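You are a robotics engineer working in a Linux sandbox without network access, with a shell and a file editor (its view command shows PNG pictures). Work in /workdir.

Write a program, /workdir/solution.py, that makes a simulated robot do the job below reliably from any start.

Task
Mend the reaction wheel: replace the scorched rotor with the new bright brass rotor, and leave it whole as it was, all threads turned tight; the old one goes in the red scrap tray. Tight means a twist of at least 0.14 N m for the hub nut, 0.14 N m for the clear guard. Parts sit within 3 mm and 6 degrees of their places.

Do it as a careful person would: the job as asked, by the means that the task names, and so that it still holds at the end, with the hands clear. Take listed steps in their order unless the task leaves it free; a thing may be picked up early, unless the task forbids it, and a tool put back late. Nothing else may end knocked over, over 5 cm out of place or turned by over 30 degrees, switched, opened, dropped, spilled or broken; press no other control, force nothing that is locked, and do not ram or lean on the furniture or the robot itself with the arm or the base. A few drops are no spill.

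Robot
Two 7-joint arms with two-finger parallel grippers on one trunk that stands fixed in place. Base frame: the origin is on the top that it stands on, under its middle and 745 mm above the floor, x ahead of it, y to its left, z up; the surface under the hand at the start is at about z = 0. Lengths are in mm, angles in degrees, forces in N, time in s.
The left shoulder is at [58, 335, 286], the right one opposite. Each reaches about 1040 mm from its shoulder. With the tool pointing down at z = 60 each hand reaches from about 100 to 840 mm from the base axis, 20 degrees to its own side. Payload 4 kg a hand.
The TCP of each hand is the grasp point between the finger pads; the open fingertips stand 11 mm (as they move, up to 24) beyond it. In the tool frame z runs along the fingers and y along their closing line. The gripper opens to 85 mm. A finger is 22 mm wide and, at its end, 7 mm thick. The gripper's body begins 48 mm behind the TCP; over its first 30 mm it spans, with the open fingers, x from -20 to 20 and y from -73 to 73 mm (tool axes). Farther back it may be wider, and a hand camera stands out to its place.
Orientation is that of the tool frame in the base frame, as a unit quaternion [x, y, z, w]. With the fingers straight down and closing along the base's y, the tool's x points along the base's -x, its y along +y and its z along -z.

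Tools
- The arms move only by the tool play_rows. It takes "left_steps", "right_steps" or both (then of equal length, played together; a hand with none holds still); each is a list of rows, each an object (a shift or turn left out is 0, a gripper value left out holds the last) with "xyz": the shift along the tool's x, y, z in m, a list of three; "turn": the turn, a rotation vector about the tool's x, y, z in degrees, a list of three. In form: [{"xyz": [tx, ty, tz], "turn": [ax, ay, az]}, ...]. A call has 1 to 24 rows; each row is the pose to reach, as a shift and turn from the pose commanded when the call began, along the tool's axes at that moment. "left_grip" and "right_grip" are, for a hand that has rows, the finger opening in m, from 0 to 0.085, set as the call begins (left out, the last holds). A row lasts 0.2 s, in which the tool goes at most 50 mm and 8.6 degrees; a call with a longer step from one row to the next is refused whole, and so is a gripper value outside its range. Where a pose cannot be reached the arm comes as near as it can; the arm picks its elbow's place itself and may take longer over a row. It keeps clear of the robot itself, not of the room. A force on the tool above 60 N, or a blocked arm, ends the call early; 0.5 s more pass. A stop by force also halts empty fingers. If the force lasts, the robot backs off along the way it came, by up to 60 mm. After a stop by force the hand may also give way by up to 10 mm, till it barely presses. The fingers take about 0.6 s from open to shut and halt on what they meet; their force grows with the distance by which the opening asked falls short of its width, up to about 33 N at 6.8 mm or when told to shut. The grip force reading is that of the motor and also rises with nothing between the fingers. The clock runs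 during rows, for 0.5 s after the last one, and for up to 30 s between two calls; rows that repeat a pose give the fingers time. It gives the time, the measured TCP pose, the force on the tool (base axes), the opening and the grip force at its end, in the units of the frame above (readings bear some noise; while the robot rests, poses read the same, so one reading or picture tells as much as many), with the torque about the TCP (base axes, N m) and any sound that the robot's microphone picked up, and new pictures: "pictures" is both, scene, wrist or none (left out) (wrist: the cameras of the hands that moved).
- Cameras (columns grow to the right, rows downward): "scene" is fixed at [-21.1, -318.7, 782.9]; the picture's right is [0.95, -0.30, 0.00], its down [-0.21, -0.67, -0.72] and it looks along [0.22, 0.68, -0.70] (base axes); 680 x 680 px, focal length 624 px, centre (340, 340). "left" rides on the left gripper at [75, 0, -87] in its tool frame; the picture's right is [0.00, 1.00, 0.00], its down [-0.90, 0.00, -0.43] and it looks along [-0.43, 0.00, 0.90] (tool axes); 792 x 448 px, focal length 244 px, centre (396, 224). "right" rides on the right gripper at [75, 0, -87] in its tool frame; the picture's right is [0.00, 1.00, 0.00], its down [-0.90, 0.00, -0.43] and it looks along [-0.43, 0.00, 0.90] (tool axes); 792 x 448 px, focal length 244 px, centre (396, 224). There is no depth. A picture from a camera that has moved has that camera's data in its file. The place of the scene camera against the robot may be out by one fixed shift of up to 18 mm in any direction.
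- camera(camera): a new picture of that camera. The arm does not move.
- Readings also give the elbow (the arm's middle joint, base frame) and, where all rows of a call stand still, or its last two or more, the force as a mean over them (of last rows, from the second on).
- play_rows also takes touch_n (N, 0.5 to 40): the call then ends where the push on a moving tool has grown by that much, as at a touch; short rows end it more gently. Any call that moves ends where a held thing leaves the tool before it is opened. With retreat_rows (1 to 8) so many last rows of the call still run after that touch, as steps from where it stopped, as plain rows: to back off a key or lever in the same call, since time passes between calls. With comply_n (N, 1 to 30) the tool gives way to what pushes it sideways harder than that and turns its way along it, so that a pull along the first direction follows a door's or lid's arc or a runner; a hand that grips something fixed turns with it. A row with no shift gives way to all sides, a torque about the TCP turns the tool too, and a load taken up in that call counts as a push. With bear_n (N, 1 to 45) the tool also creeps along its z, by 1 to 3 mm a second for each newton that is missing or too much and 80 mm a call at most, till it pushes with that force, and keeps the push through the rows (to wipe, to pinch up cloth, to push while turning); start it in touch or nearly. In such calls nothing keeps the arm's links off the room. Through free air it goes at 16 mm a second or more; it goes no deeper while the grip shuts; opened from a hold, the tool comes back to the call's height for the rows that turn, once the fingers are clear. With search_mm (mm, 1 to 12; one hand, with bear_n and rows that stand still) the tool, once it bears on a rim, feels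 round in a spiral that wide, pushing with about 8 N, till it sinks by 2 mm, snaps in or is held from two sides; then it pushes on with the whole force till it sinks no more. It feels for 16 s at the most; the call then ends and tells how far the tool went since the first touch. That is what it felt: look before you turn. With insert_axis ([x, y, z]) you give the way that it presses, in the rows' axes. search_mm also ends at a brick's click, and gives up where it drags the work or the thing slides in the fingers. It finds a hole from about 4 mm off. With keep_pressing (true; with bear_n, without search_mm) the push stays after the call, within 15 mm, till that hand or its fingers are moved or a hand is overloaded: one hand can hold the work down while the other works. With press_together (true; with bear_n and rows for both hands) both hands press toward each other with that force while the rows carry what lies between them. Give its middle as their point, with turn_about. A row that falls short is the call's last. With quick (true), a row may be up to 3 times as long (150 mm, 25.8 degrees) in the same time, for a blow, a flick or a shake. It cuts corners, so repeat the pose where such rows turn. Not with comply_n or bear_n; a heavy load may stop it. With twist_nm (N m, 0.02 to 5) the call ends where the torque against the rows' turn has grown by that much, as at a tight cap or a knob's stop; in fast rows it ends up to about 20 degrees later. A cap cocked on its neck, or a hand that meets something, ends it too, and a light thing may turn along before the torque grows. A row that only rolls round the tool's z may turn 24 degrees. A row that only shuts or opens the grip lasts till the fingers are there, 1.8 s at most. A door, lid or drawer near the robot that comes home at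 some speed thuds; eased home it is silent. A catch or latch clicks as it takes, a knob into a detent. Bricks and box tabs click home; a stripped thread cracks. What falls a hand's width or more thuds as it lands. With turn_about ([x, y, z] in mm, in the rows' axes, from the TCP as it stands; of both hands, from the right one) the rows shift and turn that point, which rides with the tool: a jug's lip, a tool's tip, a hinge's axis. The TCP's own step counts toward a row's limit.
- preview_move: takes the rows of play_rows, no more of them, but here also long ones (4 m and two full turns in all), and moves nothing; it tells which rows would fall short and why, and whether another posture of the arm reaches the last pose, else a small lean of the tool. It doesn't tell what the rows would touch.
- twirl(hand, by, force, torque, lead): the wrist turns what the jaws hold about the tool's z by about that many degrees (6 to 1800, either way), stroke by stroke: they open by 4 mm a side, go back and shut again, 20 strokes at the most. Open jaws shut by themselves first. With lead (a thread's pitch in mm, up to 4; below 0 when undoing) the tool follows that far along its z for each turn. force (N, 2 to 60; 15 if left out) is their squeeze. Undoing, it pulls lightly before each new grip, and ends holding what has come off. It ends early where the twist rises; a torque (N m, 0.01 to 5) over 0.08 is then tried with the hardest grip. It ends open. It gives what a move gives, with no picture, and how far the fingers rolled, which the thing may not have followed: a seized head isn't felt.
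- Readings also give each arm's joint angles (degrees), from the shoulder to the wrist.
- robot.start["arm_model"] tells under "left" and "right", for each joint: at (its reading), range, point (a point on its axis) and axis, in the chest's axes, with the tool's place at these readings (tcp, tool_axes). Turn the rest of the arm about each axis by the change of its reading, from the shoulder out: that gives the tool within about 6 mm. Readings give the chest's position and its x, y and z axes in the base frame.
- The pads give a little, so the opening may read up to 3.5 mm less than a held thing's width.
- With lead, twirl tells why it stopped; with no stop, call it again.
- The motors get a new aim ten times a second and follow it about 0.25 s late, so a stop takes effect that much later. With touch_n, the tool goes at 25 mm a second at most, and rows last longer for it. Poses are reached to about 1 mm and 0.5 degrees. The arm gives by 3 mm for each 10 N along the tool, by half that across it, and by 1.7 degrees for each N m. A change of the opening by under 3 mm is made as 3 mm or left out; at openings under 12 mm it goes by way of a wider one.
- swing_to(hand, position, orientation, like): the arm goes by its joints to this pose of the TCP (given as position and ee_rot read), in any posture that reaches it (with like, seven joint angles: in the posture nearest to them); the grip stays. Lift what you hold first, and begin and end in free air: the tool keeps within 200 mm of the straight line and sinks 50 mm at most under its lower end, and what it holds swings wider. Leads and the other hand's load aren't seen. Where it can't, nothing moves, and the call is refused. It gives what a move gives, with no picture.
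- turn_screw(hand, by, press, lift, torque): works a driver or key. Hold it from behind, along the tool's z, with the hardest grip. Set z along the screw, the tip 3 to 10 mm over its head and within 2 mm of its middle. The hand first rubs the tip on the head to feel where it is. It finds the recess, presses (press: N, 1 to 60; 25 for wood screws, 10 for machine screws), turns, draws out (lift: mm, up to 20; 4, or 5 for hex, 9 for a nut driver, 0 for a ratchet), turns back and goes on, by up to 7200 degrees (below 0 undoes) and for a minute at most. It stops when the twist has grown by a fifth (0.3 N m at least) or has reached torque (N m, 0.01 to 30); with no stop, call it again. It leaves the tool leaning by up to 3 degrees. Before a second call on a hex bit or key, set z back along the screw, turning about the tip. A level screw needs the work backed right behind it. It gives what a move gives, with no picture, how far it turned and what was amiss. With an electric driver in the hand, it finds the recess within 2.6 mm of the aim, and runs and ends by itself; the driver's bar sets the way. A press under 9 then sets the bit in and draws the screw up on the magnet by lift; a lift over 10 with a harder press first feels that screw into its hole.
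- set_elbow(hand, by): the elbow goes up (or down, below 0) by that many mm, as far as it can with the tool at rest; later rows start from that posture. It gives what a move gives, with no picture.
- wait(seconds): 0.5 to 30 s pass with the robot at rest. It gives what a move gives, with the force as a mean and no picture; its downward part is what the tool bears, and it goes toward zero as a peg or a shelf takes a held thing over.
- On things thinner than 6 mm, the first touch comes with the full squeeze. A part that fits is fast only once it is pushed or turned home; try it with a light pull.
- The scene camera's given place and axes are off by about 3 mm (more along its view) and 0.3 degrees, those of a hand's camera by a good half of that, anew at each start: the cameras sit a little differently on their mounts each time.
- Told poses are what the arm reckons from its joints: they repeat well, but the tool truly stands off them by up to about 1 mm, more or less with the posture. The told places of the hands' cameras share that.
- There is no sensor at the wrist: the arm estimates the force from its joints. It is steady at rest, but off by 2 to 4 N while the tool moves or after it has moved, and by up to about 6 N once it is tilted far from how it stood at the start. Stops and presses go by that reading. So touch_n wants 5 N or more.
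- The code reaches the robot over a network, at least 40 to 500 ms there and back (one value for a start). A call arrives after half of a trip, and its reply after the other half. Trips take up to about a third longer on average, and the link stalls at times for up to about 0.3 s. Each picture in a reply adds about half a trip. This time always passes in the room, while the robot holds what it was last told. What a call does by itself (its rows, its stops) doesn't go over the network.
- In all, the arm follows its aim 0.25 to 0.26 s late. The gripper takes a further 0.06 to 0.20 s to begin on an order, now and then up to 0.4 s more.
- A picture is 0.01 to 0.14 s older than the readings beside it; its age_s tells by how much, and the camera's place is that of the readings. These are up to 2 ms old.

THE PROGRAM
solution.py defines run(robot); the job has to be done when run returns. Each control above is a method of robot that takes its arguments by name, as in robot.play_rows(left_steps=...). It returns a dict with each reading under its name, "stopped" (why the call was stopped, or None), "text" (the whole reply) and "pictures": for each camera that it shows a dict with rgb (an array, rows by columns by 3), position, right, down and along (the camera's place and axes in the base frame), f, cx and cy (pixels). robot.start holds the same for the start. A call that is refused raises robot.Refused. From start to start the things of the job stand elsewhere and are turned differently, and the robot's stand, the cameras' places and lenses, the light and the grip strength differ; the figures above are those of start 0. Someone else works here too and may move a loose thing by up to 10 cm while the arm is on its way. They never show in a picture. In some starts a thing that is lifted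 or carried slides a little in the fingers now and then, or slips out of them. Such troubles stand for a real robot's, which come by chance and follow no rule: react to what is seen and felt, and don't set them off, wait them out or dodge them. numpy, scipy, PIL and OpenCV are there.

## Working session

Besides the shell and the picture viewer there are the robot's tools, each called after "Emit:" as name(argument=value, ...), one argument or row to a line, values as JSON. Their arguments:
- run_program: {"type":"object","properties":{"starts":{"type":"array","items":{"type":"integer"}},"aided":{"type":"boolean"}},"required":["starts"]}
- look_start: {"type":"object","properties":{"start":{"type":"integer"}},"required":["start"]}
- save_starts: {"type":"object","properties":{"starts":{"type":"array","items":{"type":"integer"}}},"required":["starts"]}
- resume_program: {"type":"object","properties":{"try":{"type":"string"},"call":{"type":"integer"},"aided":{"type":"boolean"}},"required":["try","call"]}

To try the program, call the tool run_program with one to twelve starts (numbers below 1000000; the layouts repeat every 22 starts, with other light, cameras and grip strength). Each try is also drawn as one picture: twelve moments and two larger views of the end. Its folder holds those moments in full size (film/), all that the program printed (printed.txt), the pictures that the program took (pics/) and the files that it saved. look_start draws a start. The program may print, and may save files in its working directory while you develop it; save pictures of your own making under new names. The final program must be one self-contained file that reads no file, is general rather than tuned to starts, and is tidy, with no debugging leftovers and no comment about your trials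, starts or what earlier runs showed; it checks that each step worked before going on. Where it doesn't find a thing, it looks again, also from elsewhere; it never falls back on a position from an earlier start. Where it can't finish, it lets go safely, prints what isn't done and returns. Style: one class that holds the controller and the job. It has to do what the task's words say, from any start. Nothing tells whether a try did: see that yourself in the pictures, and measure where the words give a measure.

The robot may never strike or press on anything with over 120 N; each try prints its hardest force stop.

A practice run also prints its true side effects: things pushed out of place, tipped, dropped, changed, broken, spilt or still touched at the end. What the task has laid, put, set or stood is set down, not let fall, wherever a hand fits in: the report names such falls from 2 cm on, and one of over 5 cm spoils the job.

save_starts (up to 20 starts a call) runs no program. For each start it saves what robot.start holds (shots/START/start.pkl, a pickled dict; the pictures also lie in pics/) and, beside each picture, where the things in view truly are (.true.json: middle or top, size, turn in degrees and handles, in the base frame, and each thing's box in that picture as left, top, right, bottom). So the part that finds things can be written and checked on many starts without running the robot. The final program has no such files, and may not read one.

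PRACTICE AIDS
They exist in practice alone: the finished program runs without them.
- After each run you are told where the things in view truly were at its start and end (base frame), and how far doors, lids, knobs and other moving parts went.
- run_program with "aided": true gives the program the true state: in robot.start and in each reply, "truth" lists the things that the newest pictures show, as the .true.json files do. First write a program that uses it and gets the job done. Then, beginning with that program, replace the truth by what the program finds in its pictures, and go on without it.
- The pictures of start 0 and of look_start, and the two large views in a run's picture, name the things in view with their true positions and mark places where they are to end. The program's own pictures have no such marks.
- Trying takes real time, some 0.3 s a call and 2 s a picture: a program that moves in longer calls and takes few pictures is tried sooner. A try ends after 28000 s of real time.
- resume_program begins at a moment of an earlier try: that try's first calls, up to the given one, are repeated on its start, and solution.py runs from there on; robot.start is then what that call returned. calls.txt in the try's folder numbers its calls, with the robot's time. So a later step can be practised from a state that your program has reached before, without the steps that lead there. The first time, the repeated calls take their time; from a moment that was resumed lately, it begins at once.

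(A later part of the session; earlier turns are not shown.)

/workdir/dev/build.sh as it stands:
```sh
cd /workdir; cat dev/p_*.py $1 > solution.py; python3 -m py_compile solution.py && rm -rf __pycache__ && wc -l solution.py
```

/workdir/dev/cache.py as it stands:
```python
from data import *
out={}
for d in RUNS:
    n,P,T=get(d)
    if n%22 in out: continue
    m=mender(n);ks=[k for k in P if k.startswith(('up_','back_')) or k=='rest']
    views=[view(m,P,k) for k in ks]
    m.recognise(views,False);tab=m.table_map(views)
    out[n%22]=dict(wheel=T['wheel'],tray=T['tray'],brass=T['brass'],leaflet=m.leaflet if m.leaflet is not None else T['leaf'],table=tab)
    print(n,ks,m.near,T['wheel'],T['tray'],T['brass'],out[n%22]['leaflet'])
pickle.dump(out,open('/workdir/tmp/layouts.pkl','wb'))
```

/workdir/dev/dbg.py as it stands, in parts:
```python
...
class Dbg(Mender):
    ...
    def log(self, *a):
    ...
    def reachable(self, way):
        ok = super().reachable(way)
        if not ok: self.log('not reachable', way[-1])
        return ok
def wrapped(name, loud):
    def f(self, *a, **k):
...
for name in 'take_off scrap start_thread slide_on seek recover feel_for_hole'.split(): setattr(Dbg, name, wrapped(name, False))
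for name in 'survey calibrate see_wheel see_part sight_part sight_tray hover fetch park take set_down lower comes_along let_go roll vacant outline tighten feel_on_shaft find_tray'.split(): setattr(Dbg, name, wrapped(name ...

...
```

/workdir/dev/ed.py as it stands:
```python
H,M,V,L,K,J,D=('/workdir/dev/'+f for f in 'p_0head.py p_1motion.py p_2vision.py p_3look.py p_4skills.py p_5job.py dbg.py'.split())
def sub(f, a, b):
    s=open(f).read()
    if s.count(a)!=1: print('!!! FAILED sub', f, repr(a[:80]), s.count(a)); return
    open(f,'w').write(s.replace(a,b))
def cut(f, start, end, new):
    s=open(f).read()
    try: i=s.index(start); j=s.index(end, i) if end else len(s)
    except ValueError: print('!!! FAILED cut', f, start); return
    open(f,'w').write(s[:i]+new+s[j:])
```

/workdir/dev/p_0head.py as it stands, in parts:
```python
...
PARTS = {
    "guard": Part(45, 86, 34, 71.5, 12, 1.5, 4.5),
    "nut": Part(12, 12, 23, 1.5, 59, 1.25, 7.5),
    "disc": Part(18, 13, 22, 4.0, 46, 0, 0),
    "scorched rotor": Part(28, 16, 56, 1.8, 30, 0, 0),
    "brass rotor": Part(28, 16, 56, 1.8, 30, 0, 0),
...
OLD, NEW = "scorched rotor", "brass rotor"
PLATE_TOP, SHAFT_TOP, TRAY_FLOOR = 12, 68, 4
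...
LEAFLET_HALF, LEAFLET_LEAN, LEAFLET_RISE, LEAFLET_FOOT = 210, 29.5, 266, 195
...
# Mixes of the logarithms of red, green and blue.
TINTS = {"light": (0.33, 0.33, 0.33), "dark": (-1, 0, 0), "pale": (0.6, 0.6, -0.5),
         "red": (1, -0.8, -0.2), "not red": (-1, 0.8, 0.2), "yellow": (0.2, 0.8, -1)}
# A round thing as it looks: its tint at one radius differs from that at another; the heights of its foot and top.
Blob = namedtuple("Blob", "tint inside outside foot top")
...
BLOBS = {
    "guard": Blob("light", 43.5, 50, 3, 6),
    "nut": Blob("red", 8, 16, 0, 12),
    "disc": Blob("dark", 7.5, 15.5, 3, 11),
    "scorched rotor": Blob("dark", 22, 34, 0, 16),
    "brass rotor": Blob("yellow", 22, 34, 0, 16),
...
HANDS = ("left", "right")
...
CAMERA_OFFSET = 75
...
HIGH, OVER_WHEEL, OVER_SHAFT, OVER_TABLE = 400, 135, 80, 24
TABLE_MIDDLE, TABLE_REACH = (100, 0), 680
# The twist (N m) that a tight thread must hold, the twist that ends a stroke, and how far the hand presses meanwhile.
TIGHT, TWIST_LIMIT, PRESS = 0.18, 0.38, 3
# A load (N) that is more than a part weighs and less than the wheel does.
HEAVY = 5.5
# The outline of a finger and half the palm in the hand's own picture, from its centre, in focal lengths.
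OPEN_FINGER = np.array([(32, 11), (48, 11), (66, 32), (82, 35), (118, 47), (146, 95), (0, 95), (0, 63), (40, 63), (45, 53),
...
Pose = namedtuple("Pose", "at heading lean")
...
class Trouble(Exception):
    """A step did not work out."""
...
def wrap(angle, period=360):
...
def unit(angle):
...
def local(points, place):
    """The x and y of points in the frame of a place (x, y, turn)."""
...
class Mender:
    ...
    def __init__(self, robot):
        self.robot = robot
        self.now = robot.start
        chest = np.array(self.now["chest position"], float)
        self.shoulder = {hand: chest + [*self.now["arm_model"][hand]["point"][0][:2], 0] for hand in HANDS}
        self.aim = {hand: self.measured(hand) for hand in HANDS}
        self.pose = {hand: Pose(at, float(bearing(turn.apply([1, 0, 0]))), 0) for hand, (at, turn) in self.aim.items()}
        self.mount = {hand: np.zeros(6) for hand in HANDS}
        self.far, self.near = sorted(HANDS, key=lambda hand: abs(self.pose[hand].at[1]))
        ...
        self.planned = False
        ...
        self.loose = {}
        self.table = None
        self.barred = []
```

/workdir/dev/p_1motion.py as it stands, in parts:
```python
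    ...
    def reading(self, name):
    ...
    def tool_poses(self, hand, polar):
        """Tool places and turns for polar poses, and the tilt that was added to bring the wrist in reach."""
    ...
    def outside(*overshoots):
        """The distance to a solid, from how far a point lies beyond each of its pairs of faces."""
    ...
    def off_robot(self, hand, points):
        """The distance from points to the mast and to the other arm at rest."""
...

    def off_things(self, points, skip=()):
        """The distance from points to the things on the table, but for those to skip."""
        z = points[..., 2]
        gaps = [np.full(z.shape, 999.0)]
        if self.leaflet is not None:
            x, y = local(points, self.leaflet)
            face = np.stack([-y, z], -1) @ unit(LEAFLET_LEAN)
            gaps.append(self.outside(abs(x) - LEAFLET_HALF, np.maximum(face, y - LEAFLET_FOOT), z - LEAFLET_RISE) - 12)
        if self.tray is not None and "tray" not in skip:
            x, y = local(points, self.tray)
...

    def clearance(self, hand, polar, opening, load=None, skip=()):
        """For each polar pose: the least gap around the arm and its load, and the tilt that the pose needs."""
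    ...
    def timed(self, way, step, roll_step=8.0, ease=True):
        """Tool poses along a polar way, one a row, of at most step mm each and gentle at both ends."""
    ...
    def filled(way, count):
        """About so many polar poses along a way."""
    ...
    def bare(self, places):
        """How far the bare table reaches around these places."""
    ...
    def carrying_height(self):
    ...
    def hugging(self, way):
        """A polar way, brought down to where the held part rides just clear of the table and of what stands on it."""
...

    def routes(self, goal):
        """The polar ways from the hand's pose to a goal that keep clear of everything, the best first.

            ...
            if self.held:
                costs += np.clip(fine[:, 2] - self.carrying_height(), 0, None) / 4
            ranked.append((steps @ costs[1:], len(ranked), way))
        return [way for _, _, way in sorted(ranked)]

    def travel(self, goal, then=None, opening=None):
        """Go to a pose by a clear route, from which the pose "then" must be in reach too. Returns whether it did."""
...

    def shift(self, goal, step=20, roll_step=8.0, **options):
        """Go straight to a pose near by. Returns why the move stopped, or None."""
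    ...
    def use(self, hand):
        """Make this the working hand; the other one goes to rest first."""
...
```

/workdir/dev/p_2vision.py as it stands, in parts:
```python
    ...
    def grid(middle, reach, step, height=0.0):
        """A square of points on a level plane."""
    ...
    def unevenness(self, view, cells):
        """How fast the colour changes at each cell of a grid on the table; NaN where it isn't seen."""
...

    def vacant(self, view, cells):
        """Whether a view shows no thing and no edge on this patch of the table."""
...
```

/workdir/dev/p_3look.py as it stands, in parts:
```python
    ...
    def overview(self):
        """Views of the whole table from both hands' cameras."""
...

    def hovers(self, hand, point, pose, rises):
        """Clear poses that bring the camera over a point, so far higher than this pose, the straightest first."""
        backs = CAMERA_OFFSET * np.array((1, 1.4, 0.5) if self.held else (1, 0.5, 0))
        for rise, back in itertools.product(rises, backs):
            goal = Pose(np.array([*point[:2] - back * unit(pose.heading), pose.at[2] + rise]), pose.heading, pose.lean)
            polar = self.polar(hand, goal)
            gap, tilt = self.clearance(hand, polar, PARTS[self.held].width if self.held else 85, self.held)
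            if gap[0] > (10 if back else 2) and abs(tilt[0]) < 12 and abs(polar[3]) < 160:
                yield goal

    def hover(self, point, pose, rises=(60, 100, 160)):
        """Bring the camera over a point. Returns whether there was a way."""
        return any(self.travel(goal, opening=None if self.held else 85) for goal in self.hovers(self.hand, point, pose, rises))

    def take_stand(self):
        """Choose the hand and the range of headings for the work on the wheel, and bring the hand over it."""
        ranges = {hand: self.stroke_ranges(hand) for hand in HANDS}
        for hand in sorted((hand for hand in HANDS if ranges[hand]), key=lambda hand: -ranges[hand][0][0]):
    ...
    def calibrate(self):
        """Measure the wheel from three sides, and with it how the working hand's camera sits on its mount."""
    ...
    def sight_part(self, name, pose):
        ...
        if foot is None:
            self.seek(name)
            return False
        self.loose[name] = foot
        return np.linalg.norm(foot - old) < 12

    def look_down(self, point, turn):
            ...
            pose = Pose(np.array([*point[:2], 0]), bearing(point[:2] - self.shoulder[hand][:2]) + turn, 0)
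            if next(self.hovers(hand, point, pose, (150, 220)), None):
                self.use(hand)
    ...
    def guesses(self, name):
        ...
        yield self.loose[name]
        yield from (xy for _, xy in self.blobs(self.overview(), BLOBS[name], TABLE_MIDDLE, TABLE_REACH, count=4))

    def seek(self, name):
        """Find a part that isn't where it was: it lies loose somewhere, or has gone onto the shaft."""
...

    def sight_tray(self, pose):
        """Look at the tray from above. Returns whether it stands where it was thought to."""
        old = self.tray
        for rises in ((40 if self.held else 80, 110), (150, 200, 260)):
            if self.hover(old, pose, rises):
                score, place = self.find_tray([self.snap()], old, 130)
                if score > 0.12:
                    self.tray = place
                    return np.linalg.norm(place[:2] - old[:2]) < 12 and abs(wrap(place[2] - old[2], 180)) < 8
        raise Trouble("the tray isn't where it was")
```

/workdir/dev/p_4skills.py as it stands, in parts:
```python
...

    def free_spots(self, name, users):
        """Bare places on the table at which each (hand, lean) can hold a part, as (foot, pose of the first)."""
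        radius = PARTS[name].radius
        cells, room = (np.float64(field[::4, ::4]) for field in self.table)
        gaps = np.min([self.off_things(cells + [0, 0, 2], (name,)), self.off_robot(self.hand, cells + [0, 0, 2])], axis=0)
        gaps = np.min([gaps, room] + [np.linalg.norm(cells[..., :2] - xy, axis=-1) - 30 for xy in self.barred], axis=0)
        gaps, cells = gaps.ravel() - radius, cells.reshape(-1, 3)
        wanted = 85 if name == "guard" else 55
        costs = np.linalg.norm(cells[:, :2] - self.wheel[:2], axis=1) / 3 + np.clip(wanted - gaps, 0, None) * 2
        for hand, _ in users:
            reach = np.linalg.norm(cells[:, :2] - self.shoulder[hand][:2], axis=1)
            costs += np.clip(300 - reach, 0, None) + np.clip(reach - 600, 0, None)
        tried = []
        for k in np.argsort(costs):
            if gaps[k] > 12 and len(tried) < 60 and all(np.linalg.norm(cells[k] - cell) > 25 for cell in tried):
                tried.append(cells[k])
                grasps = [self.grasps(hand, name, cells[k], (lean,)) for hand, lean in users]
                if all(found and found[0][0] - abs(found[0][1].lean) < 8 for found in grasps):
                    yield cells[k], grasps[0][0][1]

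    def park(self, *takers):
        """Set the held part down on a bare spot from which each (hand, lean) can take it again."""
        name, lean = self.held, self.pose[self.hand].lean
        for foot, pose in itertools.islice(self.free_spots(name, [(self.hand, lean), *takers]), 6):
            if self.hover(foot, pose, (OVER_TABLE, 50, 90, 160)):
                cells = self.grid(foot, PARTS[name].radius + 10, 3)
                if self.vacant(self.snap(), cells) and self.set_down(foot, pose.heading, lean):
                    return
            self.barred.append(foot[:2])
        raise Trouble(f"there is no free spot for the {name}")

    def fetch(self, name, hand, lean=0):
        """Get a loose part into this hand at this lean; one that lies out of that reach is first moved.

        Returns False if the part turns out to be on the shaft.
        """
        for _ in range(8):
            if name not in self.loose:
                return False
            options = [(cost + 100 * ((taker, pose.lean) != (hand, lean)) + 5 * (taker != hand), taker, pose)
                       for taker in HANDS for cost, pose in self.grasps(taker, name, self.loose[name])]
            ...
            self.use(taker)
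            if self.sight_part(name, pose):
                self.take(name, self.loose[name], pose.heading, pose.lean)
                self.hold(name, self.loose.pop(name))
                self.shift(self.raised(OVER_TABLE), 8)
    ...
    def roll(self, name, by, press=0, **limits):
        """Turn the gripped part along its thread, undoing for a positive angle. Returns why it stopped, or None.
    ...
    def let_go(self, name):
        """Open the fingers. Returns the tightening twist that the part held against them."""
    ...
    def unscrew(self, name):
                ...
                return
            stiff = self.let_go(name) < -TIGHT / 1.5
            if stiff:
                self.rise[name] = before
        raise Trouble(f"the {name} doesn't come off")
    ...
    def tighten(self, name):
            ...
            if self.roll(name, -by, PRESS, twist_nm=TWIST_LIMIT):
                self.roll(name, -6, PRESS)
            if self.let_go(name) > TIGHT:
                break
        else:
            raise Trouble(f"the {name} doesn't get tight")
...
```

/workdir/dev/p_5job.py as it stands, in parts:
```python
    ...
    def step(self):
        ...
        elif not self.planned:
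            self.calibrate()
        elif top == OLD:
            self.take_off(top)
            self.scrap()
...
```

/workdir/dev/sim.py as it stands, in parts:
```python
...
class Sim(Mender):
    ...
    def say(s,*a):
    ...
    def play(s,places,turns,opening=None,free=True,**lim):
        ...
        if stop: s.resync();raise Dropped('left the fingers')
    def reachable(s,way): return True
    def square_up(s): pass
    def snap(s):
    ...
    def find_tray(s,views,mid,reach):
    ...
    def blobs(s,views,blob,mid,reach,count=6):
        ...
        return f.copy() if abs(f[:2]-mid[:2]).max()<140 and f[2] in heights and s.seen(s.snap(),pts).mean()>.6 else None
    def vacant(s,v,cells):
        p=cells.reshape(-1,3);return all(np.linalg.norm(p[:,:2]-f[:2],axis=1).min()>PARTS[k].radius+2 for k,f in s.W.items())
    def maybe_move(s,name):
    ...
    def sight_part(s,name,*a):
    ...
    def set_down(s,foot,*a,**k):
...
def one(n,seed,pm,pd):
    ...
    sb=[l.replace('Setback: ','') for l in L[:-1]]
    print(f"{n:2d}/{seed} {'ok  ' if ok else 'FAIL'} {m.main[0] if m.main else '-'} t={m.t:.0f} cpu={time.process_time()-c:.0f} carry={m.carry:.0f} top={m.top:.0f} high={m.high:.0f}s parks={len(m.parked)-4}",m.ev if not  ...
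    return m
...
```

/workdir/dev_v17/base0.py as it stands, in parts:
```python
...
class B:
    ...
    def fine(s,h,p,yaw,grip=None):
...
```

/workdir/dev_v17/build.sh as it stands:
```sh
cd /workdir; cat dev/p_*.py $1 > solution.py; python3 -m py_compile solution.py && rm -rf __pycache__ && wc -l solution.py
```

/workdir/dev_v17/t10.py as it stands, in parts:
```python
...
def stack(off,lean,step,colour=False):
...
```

```bash
cd /workdir/dev; cat > e32.py <<'E'
from ed import *
sub(H,'"dark": (-1, 0, 0), "pale": (0.6, 0.6, -0.5),\n         "red"','"dark": (-0.1, -0.4, -0.5), "black": (-1, 0, 0), "pale": (0.6, 0.6, -0.5),\n         "red"')
sub(H,'"disc": Blob("dark",','"disc": Blob("black",')
sub(H,'''        self.table = None
''','''        self.table = self.relay = None
''')
sub(H,'''TIGHT, TWIST_LIMIT, PRESS = 0.18, 0.38, 3
''','''TIGHT, TWIST_LIMIT, PRESS = 0.18, 0.38, 3
# The turn by which the hand strains a thread that has come home, to feel its twist; the pads give more on a small part.
STRAIN = {"nut": 8, "guard": 4}
''')
# table map
cut(V,'    def vacant(self','','''    def vacant(self, view, middle, radius):
        """Whether a view shows no thing and no edge on this round patch of the table."""
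        cells = self.grid(middle, radius, 3)
        inside = np.linalg.norm(cells[..., :2] - middle[:2], axis=-1) < radius
        return np.mean(self.unevenness(view, cells)[inside] > 0.05) < 0.01

    def table_map(self, views):
        """A grid on the table, and for each cell how far the bare top reaches around it; -1 beyond the table's edges."""
        cells = self.grid(self.wheel, 700, 4)
        top, inside = np.zeros((2, *cells.shape[:2]), np.uint8)
        corners = np.array([self.wheel[:2], *(shoulder[:2] for shoulder in self.shoulder.values())])
        sure = cv2.fillConvexPoly(inside.copy(), np.int32((corners - cells[0, 0, :2])[:, ::-1] / 4), 1) > 0
        sure |= abs(np.linalg.norm(cells[..., :2] - self.wheel[:2], axis=-1) - 120) < 20
        for view in views:
            even = cv2.erode(np.uint8(self.unevenness(view, cells) < 0.02), np.ones((3, 3), np.uint8))
            labels = cv2.connectedComponents(even, connectivity=4)[1]
            shares = np.bincount(labels[sure], minlength=2)[1:] / sure.sum()
            if shares.max() > 0.15:
                top |= labels == shares.argmax() + 1
        room = 4 * cv2.distanceTransform(top, cv2.DIST_L2, 5) + 2
        cv2.fillConvexPoly(inside, cv2.convexHull(cv2.findNonZero(np.uint8(room > 30) | sure)), 1)
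        return cells, np.where(top | inside, room, -1)
''')
# leaflet distance on its own
sub(M,'''    def off_things(self, points, skip=()):
        """The distance from points to the things on the table, but for those to skip."""
        z = points[..., 2]
        gaps = [np.full(z.shape, 999.0)]
        if self.leaflet is not None:
            x, y = local(points, self.leaflet)
            face = np.stack([-y, z], -1) @ unit(LEAFLET_LEAN)
            gaps.append(self.outside(abs(x) - LEAFLET_HALF, np.maximum(face, y - LEAFLET_FOOT), z - LEAFLET_RISE) - 12)
''','''    def off_leaflet(self, points):
        z = points[..., 2]
        if self.leaflet is None:
            return np.full(z.shape, 999.0)
        x, y = local(points, self.leaflet)
        face = np.stack([-y, z], -1) @ unit(LEAFLET_LEAN)
        return self.outside(abs(x) - LEAFLET_HALF, np.maximum(face, y - LEAFLET_FOOT), z - LEAFLET_RISE) - 12

    def in_front(self, places):
        """Whether places lie on the front part of the table, away from the wall behind the leaflet."""
        depth = 0 if self.leaflet is None else local(places, self.leaflet)[1]
        return (self.bare(places[..., :2]) > 0) & (depth < LEAFLET_FOOT)

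    def off_things(self, points, skip=()):
        """The distance from points to the things on the table, but for those to skip."""
        z = points[..., 2]
        gaps = [self.off_leaflet(points)]
''')
sub(M,'''                costs += np.clip(fine[:, 2] - self.carrying_height(), 0, None) / 4
''','''                costs += np.clip(fine[:, 2] - self.carrying_height(), 0, None) / 4 + 20 * (self.bare(places[:, :2]) < 0)
''')
cut(L,'    def hovers(self','    def take_stand','''    def hovers(self, hand, point, pose, rises):
        """Clear poses that bring the camera over a point, so far higher than this pose; those most like it first."""
        choices = np.array(list(itertools.product(rises, (0, 45, -45, 90, -90), (1, 1.4, 0.5, 0.5 if self.held else 0))))
        goals = [Pose(np.array([*point[:2] - back * CAMERA_OFFSET * unit(pose.heading + turn), pose.at[2] + rise]),
                      pose.heading + turn, pose.lean if self.held or not turn else 0) for rise, turn, back in choices]
        polar = np.array([self.polar(hand, goal) for goal in goals])
        gaps, tilt = self.clearance(hand, polar, PARTS[self.held].width if self.held else 85, self.held)
        costs = abs(choices - [0, 0, 1]) @ [1 if self.held else 0.4, 0.4, 50] + 3 * np.clip(14 - gaps, 0, None) + 2 * abs(tilt)
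        if self.held:
            costs += 100 * (self.bare(np.array([goal.at[:2] for goal in goals])) < 0)
        return [goals[k] for k in np.argsort(costs) if gaps[k] > 3 and abs(tilt[k]) < 16 and abs(polar[k, 3]) < 160][:6]

    def hover(self, point, pose, rises=(60, 100, 160)):
        """Bring the camera over a point. Returns whether there was a way."""
        return any(self.travel(goal, opening=None if self.held else 85) for goal in self.hovers(self.hand, point, pose, rises))

''')
sub(L,'''            self.seek(name)
            return False
        self.loose[name] = foot
        return np.linalg.norm(foot - old) < 12
''','''            self.seek(name)
        else:
            self.loose[name] = foot
        return name in self.loose and np.linalg.norm(self.loose[name] - old) < 12
''')
sub(L,"            if next(self.hovers(hand, point, pose, (150, 220)), None):","            if self.hovers(hand, point, pose, (150, 220)):")
sub(L,'''        yield from (xy for _, xy in self.blobs(self.overview(), BLOBS[name], TABLE_MIDDLE, TABLE_REACH, count=4))
''','''        found = self.blobs(self.overview(), BLOBS[name], self.loose[name], 420, count=12)
        yield from [xy for _, xy in found if self.in_front(xy)][:4]
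''')
cut(L,'    def sight_tray(self','','''    def sight_tray(self, pose):
        """Look at the tray from above. Returns False if it has been moved.

        If the hand's load is in the way of the look, the tray's floor is found by touch.
        """
        old, score = self.tray, 0
        if self.hover(old, pose, (40, 70) if self.held else (100, 150, 220)):
            score, place = self.find_tray([self.snap()], old, 130)
        if score < 0.08:
            if self.held:
                return True
            score, place = self.find_tray(self.overview(), old, 400)
            if score < 0.12:
                raise Trouble("the tray is nowhere to be seen")
        self.tray = place
        return np.linalg.norm(place[:2] - old[:2]) < 12 and abs(wrap(place[2] - old[2], 180)) < 8
''')
cut(K,'    def free_spots(self','    def fetch','''    def free_spots(self, name, users):
        """Bare places on the table at which each (hand, lean) can hold a part, as (foot, pose of the first), the best first."""
        cells, room = (np.float64(field[::4, ::4]) for field in self.table)
        front = self.in_front(cells.reshape(-1, 3))
        cells, room = cells.reshape(-1, 3)[front], room.ravel()[front]
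        taken = self.barred + ([] if name in (OLD, NEW) or self.relay is None else [self.relay])
        gaps = np.min([room, self.off_things(cells + [0, 0, 2], (name,)), self.off_robot(self.hand, cells + [0, 0, 2])]
                      + [np.linalg.norm(cells[:, :2] - xy[:2], axis=1) - 30 for xy in taken], axis=0) - PARTS[name].radius
        costs = 2 * np.clip((85 if name == "guard" else 55) - gaps, 0, None)
        for end in (self.pose[self.hand].at, self.tray if name == OLD else self.wheel):
            carry = np.linspace(cells, [*end[:2], 0], 8)
            costs += np.linalg.norm(carry[-1] - cells, axis=1) / 6 + 2 * np.clip(50 - self.off_leaflet(carry).min(0), 0, None)
        for hand, _ in users:
            reach = np.linalg.norm(cells[:, :2] - self.shoulder[hand][:2], axis=1)
            costs += np.clip(290 - reach, 0, None) + np.clip(reach - 640, 0, None)
        tried, spots = [], []
        for k in np.argsort(costs):
            if gaps[k] > 8 and len(tried) < 100 and len(spots) < 10 and all(np.linalg.norm(cells[k] - cell) > 20 for cell in tried):
                tried.append(cells[k])
                grasps = [self.grasps(hand, name, cells[k], (lean,)) for hand, lean in users]
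                if all(grasps):
                    spots.append((costs[k] + 6 * sum(found[0][0] for found in grasps), k, grasps[0][0][1]))
        return [(cells[k], pose) for _, k, pose in sorted(spots)]

    def plan_relay(self):
        """Keep a spot free on which the hands can pass a rotor on, if the working hand doesn't reach the tray or the new one."""
        errands = [(OLD, np.r_[self.tray[:2], TRAY_FLOOR])] + ([(NEW, self.loose[NEW])] if NEW in self.loose else [])
        self.relay = None
        if not all(self.grasps(self.main, name, foot, (0,)) for name, foot in errands):
            self.relay = next((foot for foot, _ in self.free_spots(OLD, [(hand, 0) for hand in HANDS])), None)

    def park(self, *takers):
        """Set the held part down on a bare spot from which each (hand, lean) can take it again."""
        name, lean = self.held, self.pose[self.hand].lean
        for foot, pose in self.free_spots(name, [(self.hand, lean), *takers])[:6]:
            if (self.hover(foot, pose, (OVER_TABLE, 50, 90)) and self.vacant(self.snap(), foot, PARTS[name].radius + 8)
                    and self.set_down(foot, pose.heading, lean)):
                return
            self.barred.append(foot)
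        raise Trouble(f"there is no free spot for the {name}")

''')
sub(K,'''            if self.sight_part(name, pose):
''','''            if self.sight_part(name, pose):
                self.use(taker)
''')
sub(J,'''            self.calibrate()
''','''            self.calibrate()
            self.plan_relay()
''')
sub(K,'''        self.let_go(name)
        for stroke in range(24''','''        self.let_go(name)
        twists = []
        for stroke in range(24''')
sub(K,'''                self.roll(name, -6, PRESS)
            if self.let_go(name) > TIGHT:
                break
''','''                self.roll(name, -STRAIN[name], PRESS)
            twists.append(self.let_go(name))
            if sum(twist for twist in twists[-4:] if twist > TIGHT) > 2 * TIGHT:
                break
''')
sub('/workdir/dev/sim.py','''    def vacant(s,v,cells):
        p=cells.reshape(-1,3);return all(np.linalg.norm(p[:,:2]-f[:2],axis=1).min()>PARTS[k].radius+2 for k,f in s.W.items())''','''    def vacant(s,v,mid,r):
        return all(np.linalg.norm(mid[:2]-f[:2])>r+PARTS[k].radius+2 for k,f in s.W.items())''')
E
python3 e32.py; python3 t22.py "disc,scorched rotor" 017,018 | head -12; python3 cache.py > /dev/null
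cat > all.sh <<'E'
export OMP_NUM_THREADS=1; (D=${3:+a} python3 sim.py $1 $2 0 1 2 3 4 5 6 7 8 9 10 > ../tmp/a.txt 2>&1 &  D=${3:+b} python3 sim.py $1 $2 11 12 13 14 15 16 17 18 19 20 21 > ../tmp/b.txt 2>&1; wait); cat ../tmp/a.txt ../tmp/b.txt | cut -c1-250
E
sh all.sh 0 1 draw
```

```text
scorched rotor 181 err med/max [0.6 4.1] good min/med [0. 1.] bad max 0.94
    017_2/v028 4.1 0.0 0.94 157.3
    018_10/v026 None 0.0 0.18 157.2
disc 31 err med/max [0.9 2.1] good min/med [0.64 0.92] bad max 0.46
    017_17/v050 1.7 0.65 0.4 174.7
    017_2/v047 0.9 0.64 0.38 196.1
 0/0 ok   r t=782 cpu=19 carry=3578 top=85 high=0s parks=0 0 
 1/0 ok   l t=810 cpu=19 carry=2940 top=88 high=0s parks=1 0 
 2/0 ok   l t=824 cpu=19 carry=3363 top=88 high=0s parks=1 0 
 3/0 ok   r t=831 cpu=20 carry=3998 top=117 high=10s parks=1 0 
 4/0 ok   r t=773 cpu=16 carry=2837 top=88 high=0s parks=0 0 
 5/0 ok   l t=849 cpu=21 carry=3889 top=96 high=4s parks=2 0 
 6/0 ok   r t=830 cpu=18 carry=3000 top=87 high=0s parks=1 0 
 7/0 ok   l t=822 cpu=18 carry=3326 top=88 high=0s parks=1 0 
 8/0 ok   r t=863 cpu=21 carry=5015 top=96 high=11s parks=2 0 
 9/0 ok   l t=777 cpu=15 carry=2850 top=120 high=1s parks=0 0 
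10/0 ok   r t=834 cpu=20 carry=4003 top=88 high=0s parks=2 0 
11/0 ok   r t=812 cpu=19 carry=3746 top=87 high=0s parks=1 0 
12/0 ok   r t=838 cpu=19 carry=4880 top=96 high=10s parks=1 0 
13/0 ok   l t=780 cpu=16 carry=3223 top=120 high=3s parks=0 0 
14/0 ok   l t=813 cpu=19 carry=3188 top=88 high=0s parks=1 0 
15/0 ok   l t=842 cpu=22 carry=3950 top=88 high=0s parks=2 0 
16/0 ok   l t=810 cpu=19 carry=3248 top=88 high=0s parks=1 0 
17/0 ok   l t=839 cpu=21 carry=3318 top=88 high=0s parks=2 0 
18/0 ok   r t=843 cpu=21 carry=3301 top=96 high=2s parks=2 0 
19/0 ok   r t=823 cpu=18 carry=3525 top=88 high=0s parks=1 0 
20/0 FAIL r t=1281 cpu=65 carry=6957 top=305 high=10s parks=14 [] ['there is no clear way to the wheel', 'there is no clear way to the wheel', 'there is no clear way to the wheel', 'there is no clear way to the wheel']
21/0 ok   r t=820 cpu=19 carry=3172 top=88 high=1s parks=1 0 
```

```bash
cd /workdir/dev; V=1 D=a python3 sim.py 0 1 20 2>&1 | head -24 | cut -c1-150; D=a python3 sim.py 0 1 20 3 8 12 | cut -c1-60
```

```text
34 take right guard [175. 239.  12.] (np.float64(-61.433789941322004),)
197 set_down right guard [-187.9 -173.1    0. ] True
207 take right nut [175. 239.  59.] (np.float64(-61.433789941322004),)
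361 set_down right nut [ 84.1 130.9   0. ] True
365 take right disc [175. 239.  46.] (np.float64(13.566210058677996),)
386 set_down right disc [292.1 290.9   0. ] True
389 take right scorched rotor [175. 239.  30.] (np.float64(13.566210058677996),)
414 set_down right scorched rotor [-43.9 242.9   0. ] True
415 take right scorched rotor [-43.9 242.9   0. ] (np.float64(120.26788437758303), 10)
439 set_down right scorched rotor [254. 404.   4.] True
444 take right brass rotor [  2. 174.   0.] (np.float64(96.55217568587264), 0)
469 take right disc [292.1 290.9   0. ] (np.float64(69.49857351264052), 0)
491 take right nut [ 84.1 130.9   0. ] (np.float64(86.9950397047763), 0)
655 take right guard [-187.9 -173.1    0. ] (np.float64(147.6426564757624), 0)
674 set_down right guard [-187.9 -173.1    0. ] True
701 take right guard [-187.9 -173.1    0. ] (np.float64(147.6426564757624), 0)
721 set_down right guard [-187.9 -173.1    0. ] True
748 take right guard [-187.9 -173.1    0. ] (np.float64(147.6426564757624), 0)
768 set_down right guard [-187.9 -173.1    0. ] True
795 take right guard [-187.9 -173.1    0. ] (np.float64(147.6426564757624), 0)
815 set_down right guard [-187.9 -173.1    0. ] True
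842 take right guard [-187.9 -173.1    0. ] (np.float64(147.6426564757624), 0)
862 set_down right guard [-187.9 -173.1    0. ] True
889 take right guard [-187.9 -173.1    0. ] (np.float64(147.6426564757624), 0)
20/0 FAIL r t=1281 cpu=74 carry=6957 top=305 high=10s parks=
 3/0 ok   r t=831 cpu=24 carry=3998 top=117 high=10s parks=1
 8/0 ok   r t=863 cpu=27 carry=5015 top=96 high=11s parks=2 
12/0 ok   r t=838 cpu=22 carry=4880 top=96 high=10s parks=1 
```

View /workdir/tmp/a.png

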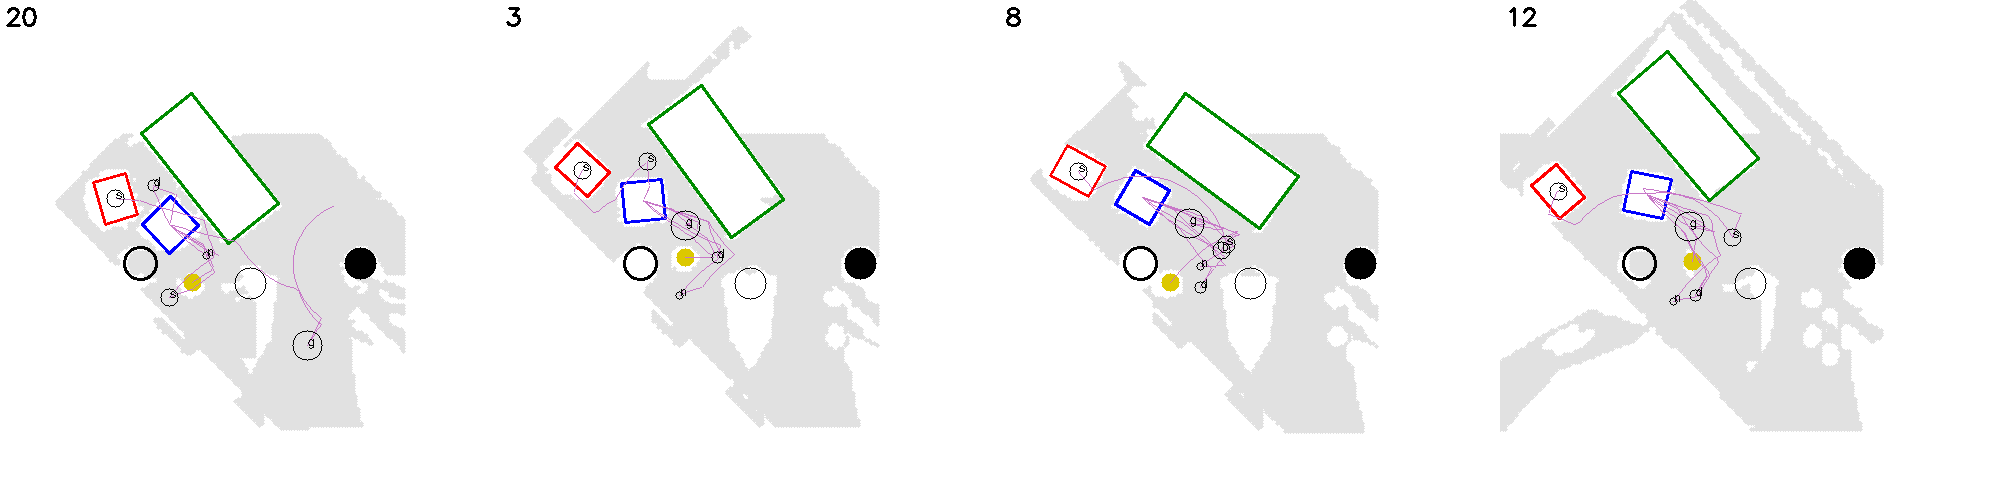

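```bash
cd /workdir/dev; cat > e33.py <<'E'
from ed import *
cut(M,'    def routes(self','    def shift(','''    def plain_ways(self, start, end):
        """Polar ways that go straight, or up, across and down, with or without a bend inward or outward."""
        floor = max(start[2], end[2])
        ways = [[start, end]] + ([self.hugging([start, end])] if self.held else [])
        for top in [floor] + [z for z in (floor + 40, floor + 90, 310, HIGH) if z > floor + 20]:
            rise, fall = (np.r_[pose[:2], top, pose[3:]] for pose in (start, end))
            ways.append([start, rise, fall, end])
            for bulge, (first, second) in itertools.product((0, -90, 90, -200), ((0.25, 0.75), (0.02, 0.5), (0.5, 0.98))):
                out, back = rise + first * (fall - rise), rise + second * (fall - rise)
                out[3], back[3] = rise[3], fall[3]
                for via in (out, back):
                    via[1] = np.clip(via[1] + bulge, 200, 700)
                ways.append([start, rise, out, back, fall, end])
                if self.held and top == floor:
                    ways.append(self.hugging([start, out, back, end]))
        return ways

    def detours(self, start, end):
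        """Polar ways through two poses that are drawn at random."""
        def clear(ones, others):
            return self.own_clearance(np.linspace(ones, others, 14).reshape(-1, 5))[0].reshape(14, -1).min(0) > 3

        low, high, up = np.minimum(start, end), np.maximum(start, end), np.array([0, 0, 30, 0, 0])
        vias = self.chance.uniform([low[0] - 25, 190, low[2], low[3] - 30, low[4]],
                                   [high[0] + 25, 720, HIGH, high[3] + 30, high[4]], (400, 5))
        vias = vias[abs(vias[:, 3]) < 165]
        outs, backs = vias[clear(start + up, vias)], vias[clear(end + up, vias)]
        if not len(outs) or not len(backs):
            return []
        outs, backs = self.chance.choice(outs, 500), self.chance.choice(backs, 500)
        ways = [[start, start + up, outs[k], backs[k], end + up, end] for k in np.flatnonzero(clear(outs, backs))]
        ways = sorted(ways, key=lambda way: np.linalg.norm(np.diff(way, axis=0) * [7, 1, 1, 0.6, 0], axis=1).sum())[:20]
        return ways + [self.hugging(way) for way in ways if self.held]

    def own_clearance(self, polar):
        return self.clearance(self.hand, polar, max(self.reading("gripper_width"), 20), self.held)

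    def best_ways(self, ways):
        """Those of the ways that keep clear of everything, the best first.

        A part is carried low and over the table, so that it doesn't fall far if it leaves the fingers.
        """
        ranked = []
        for way in ways:
            fine = self.filled(way, 120)
            gaps, tilt = self.own_clearance(fine)
            if gaps.min() < min(3, gaps[0] - 1, gaps[-1] - 1) or abs(tilt).max() > 30:
                continue
            places = self.tool_poses(self.hand, fine)[0]
            steps = np.linalg.norm(np.diff(places, axis=0), axis=1) + 0.6 * abs(np.diff(fine[:, 3]))
            costs = 1 + np.clip(25 - gaps, 0, 25) ** 2 / 40 + abs(tilt) / 15
            if self.held:
                costs += np.clip(fine[:, 2] - self.carrying_height(), 0, None) / 4 + 20 * (self.bare(places[:, :2]) < 0)
            ranked.append((steps @ costs[1:], len(ranked), way))
        return [way for _, _, way in sorted(ranked)[:5]]

    def travel(self, goal, then=None, opening=None):
        """Go to a pose by a clear way, from which the pose "then" must be in reach too. Returns whether it did."""
        onward = [] if then is None else [self.polar(self.hand, then)]
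        for _ in range(2):
            ends = self.polar(self.hand, self.pose[self.hand]), self.polar(self.hand, goal)
            ways = (way for find in (self.plain_ways, self.detours) for way in self.best_ways(find(*ends)))
            way = next((way for way in ways if self.reachable(way + onward)), None)
            if way is None:
                break
            stop = self.play(*self.timed(way, 24 if self.held else 45), opening=opening)
            if stop is None:
                self.pose[self.hand] = goal
                return True
            if stop != "out of reach":
                raise Trouble("the arm met something on its way")
        return False

''')
sub(H,'''        self.barred = []
''','''        self.barred = []
        self.chance = np.random.default_rng(0)
''')
sub(K,'''            carry = np.linspace(cells, [*end[:2], 0], 8)
            costs += np.linalg.norm(carry[-1] - cells, axis=1) / 6 + 2 * np.clip(50 - self.off_leaflet(carry).min(0), 0, None)
''','''            carry = np.linspace(cells, [*end[:2], 0], 8)
            width = np.minimum(self.off_leaflet(carry), self.off_robot(self.hand, carry + [0, 0, 100])).min(0)
            costs += np.linalg.norm(carry[-1] - cells, axis=1) / 6 + 2 * np.clip(50 - width, 0, None)
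''')
sub('/workdir/dev/sim.py','''    def reachable(s,way)''','''    def detours(s,*a):
        r=super().detours(*a);s.nd=getattr(s,'nd',0)+1;s.say('detours',len(r));return r
    def reachable(s,way)''')
sub('/workdir/dev/sim.py','''parks={len(m.parked)-4}"''','''parks={len(m.parked)-4} det={getattr(m,'nd',0)}"''')
E
python3 e33.py; sh all.sh 0 1 draw
```

```text
 0/0 ok   r t=783 cpu=18 carry=3726 top=85 high=0s parks=0 det=1 0 
 1/0 ok   l t=810 cpu=20 carry=2940 top=88 high=0s parks=1 det=0 0 
 2/0 ok   l t=823 cpu=19 carry=3314 top=88 high=0s parks=1 det=0 0 
 3/0 ok   r t=832 cpu=21 carry=3764 top=96 high=9s parks=1 det=1 0 
 4/0 ok   r t=773 cpu=17 carry=2837 top=88 high=0s parks=0 det=0 0 
 5/0 ok   l t=847 cpu=23 carry=3348 top=96 high=1s parks=2 det=0 0 
 6/0 ok   r t=830 cpu=21 carry=3000 top=87 high=0s parks=1 det=0 0 
 7/0 ok   l t=822 cpu=21 carry=3326 top=88 high=0s parks=1 det=0 0 
 8/0 ok   r t=863 cpu=25 carry=5015 top=96 high=11s parks=2 det=0 0 
 9/0 ok   l t=783 cpu=19 carry=3203 top=88 high=0s parks=0 det=0 0 
10/0 ok   r t=833 cpu=26 carry=3868 top=88 high=0s parks=2 det=0 0 
11/0 ok   r t=812 cpu=20 carry=3746 top=87 high=0s parks=1 det=0 0 
12/0 ok   r t=834 cpu=19 carry=4936 top=120 high=11s parks=1 det=0 0 
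13/0 ok   l t=773 cpu=16 carry=2508 top=87 high=0s parks=0 det=0 0 
14/0 ok   l t=813 cpu=20 carry=3188 top=88 high=0s parks=1 det=0 0 
15/0 ok   l t=842 cpu=23 carry=3950 top=88 high=0s parks=2 det=0 0 
16/0 ok   l t=810 cpu=20 carry=3248 top=88 high=0s parks=1 det=0 0 
17/0 ok   l t=839 cpu=22 carry=3318 top=88 high=0s parks=2 det=0 0 
18/0 ok   r t=843 cpu=23 carry=3301 top=96 high=2s parks=2 det=0 0 
19/0 ok   r t=823 cpu=22 carry=3525 top=88 high=0s parks=1 det=0 0 
20/0 ok   r t=834 cpu=24 carry=4296 top=202 high=10s parks=1 det=2 0 
21/0 ok   r t=820 cpu=22 carry=3172 top=88 high=1s parks=1 det=0 0 
```

```bash
cd /workdir; cp -r dev dev_v22; python3 - <<'E'
import sys;sys.path.insert(0,'/workdir/dev')
from ed import *
sub(D,"        if not ok: self.log('not reachable', way[-1])\n","        if not ok and self.now['time'] != getattr(self, 'nr', 0): self.nr = self.now['time']; self.log('not reachable', way[-1])\n")
sub(D,"feel_on_shaft find_tray'","feel_on_shaft find_tray detours plan_relay'")
E
sh dev/build.sh dev/dbg.py; cd dev; (OMP_NUM_THREADS=1 nice python3 sim.py 1 3 > ../tmp/c.txt 2>&1 &)
```

```text
1475 solution.py
```

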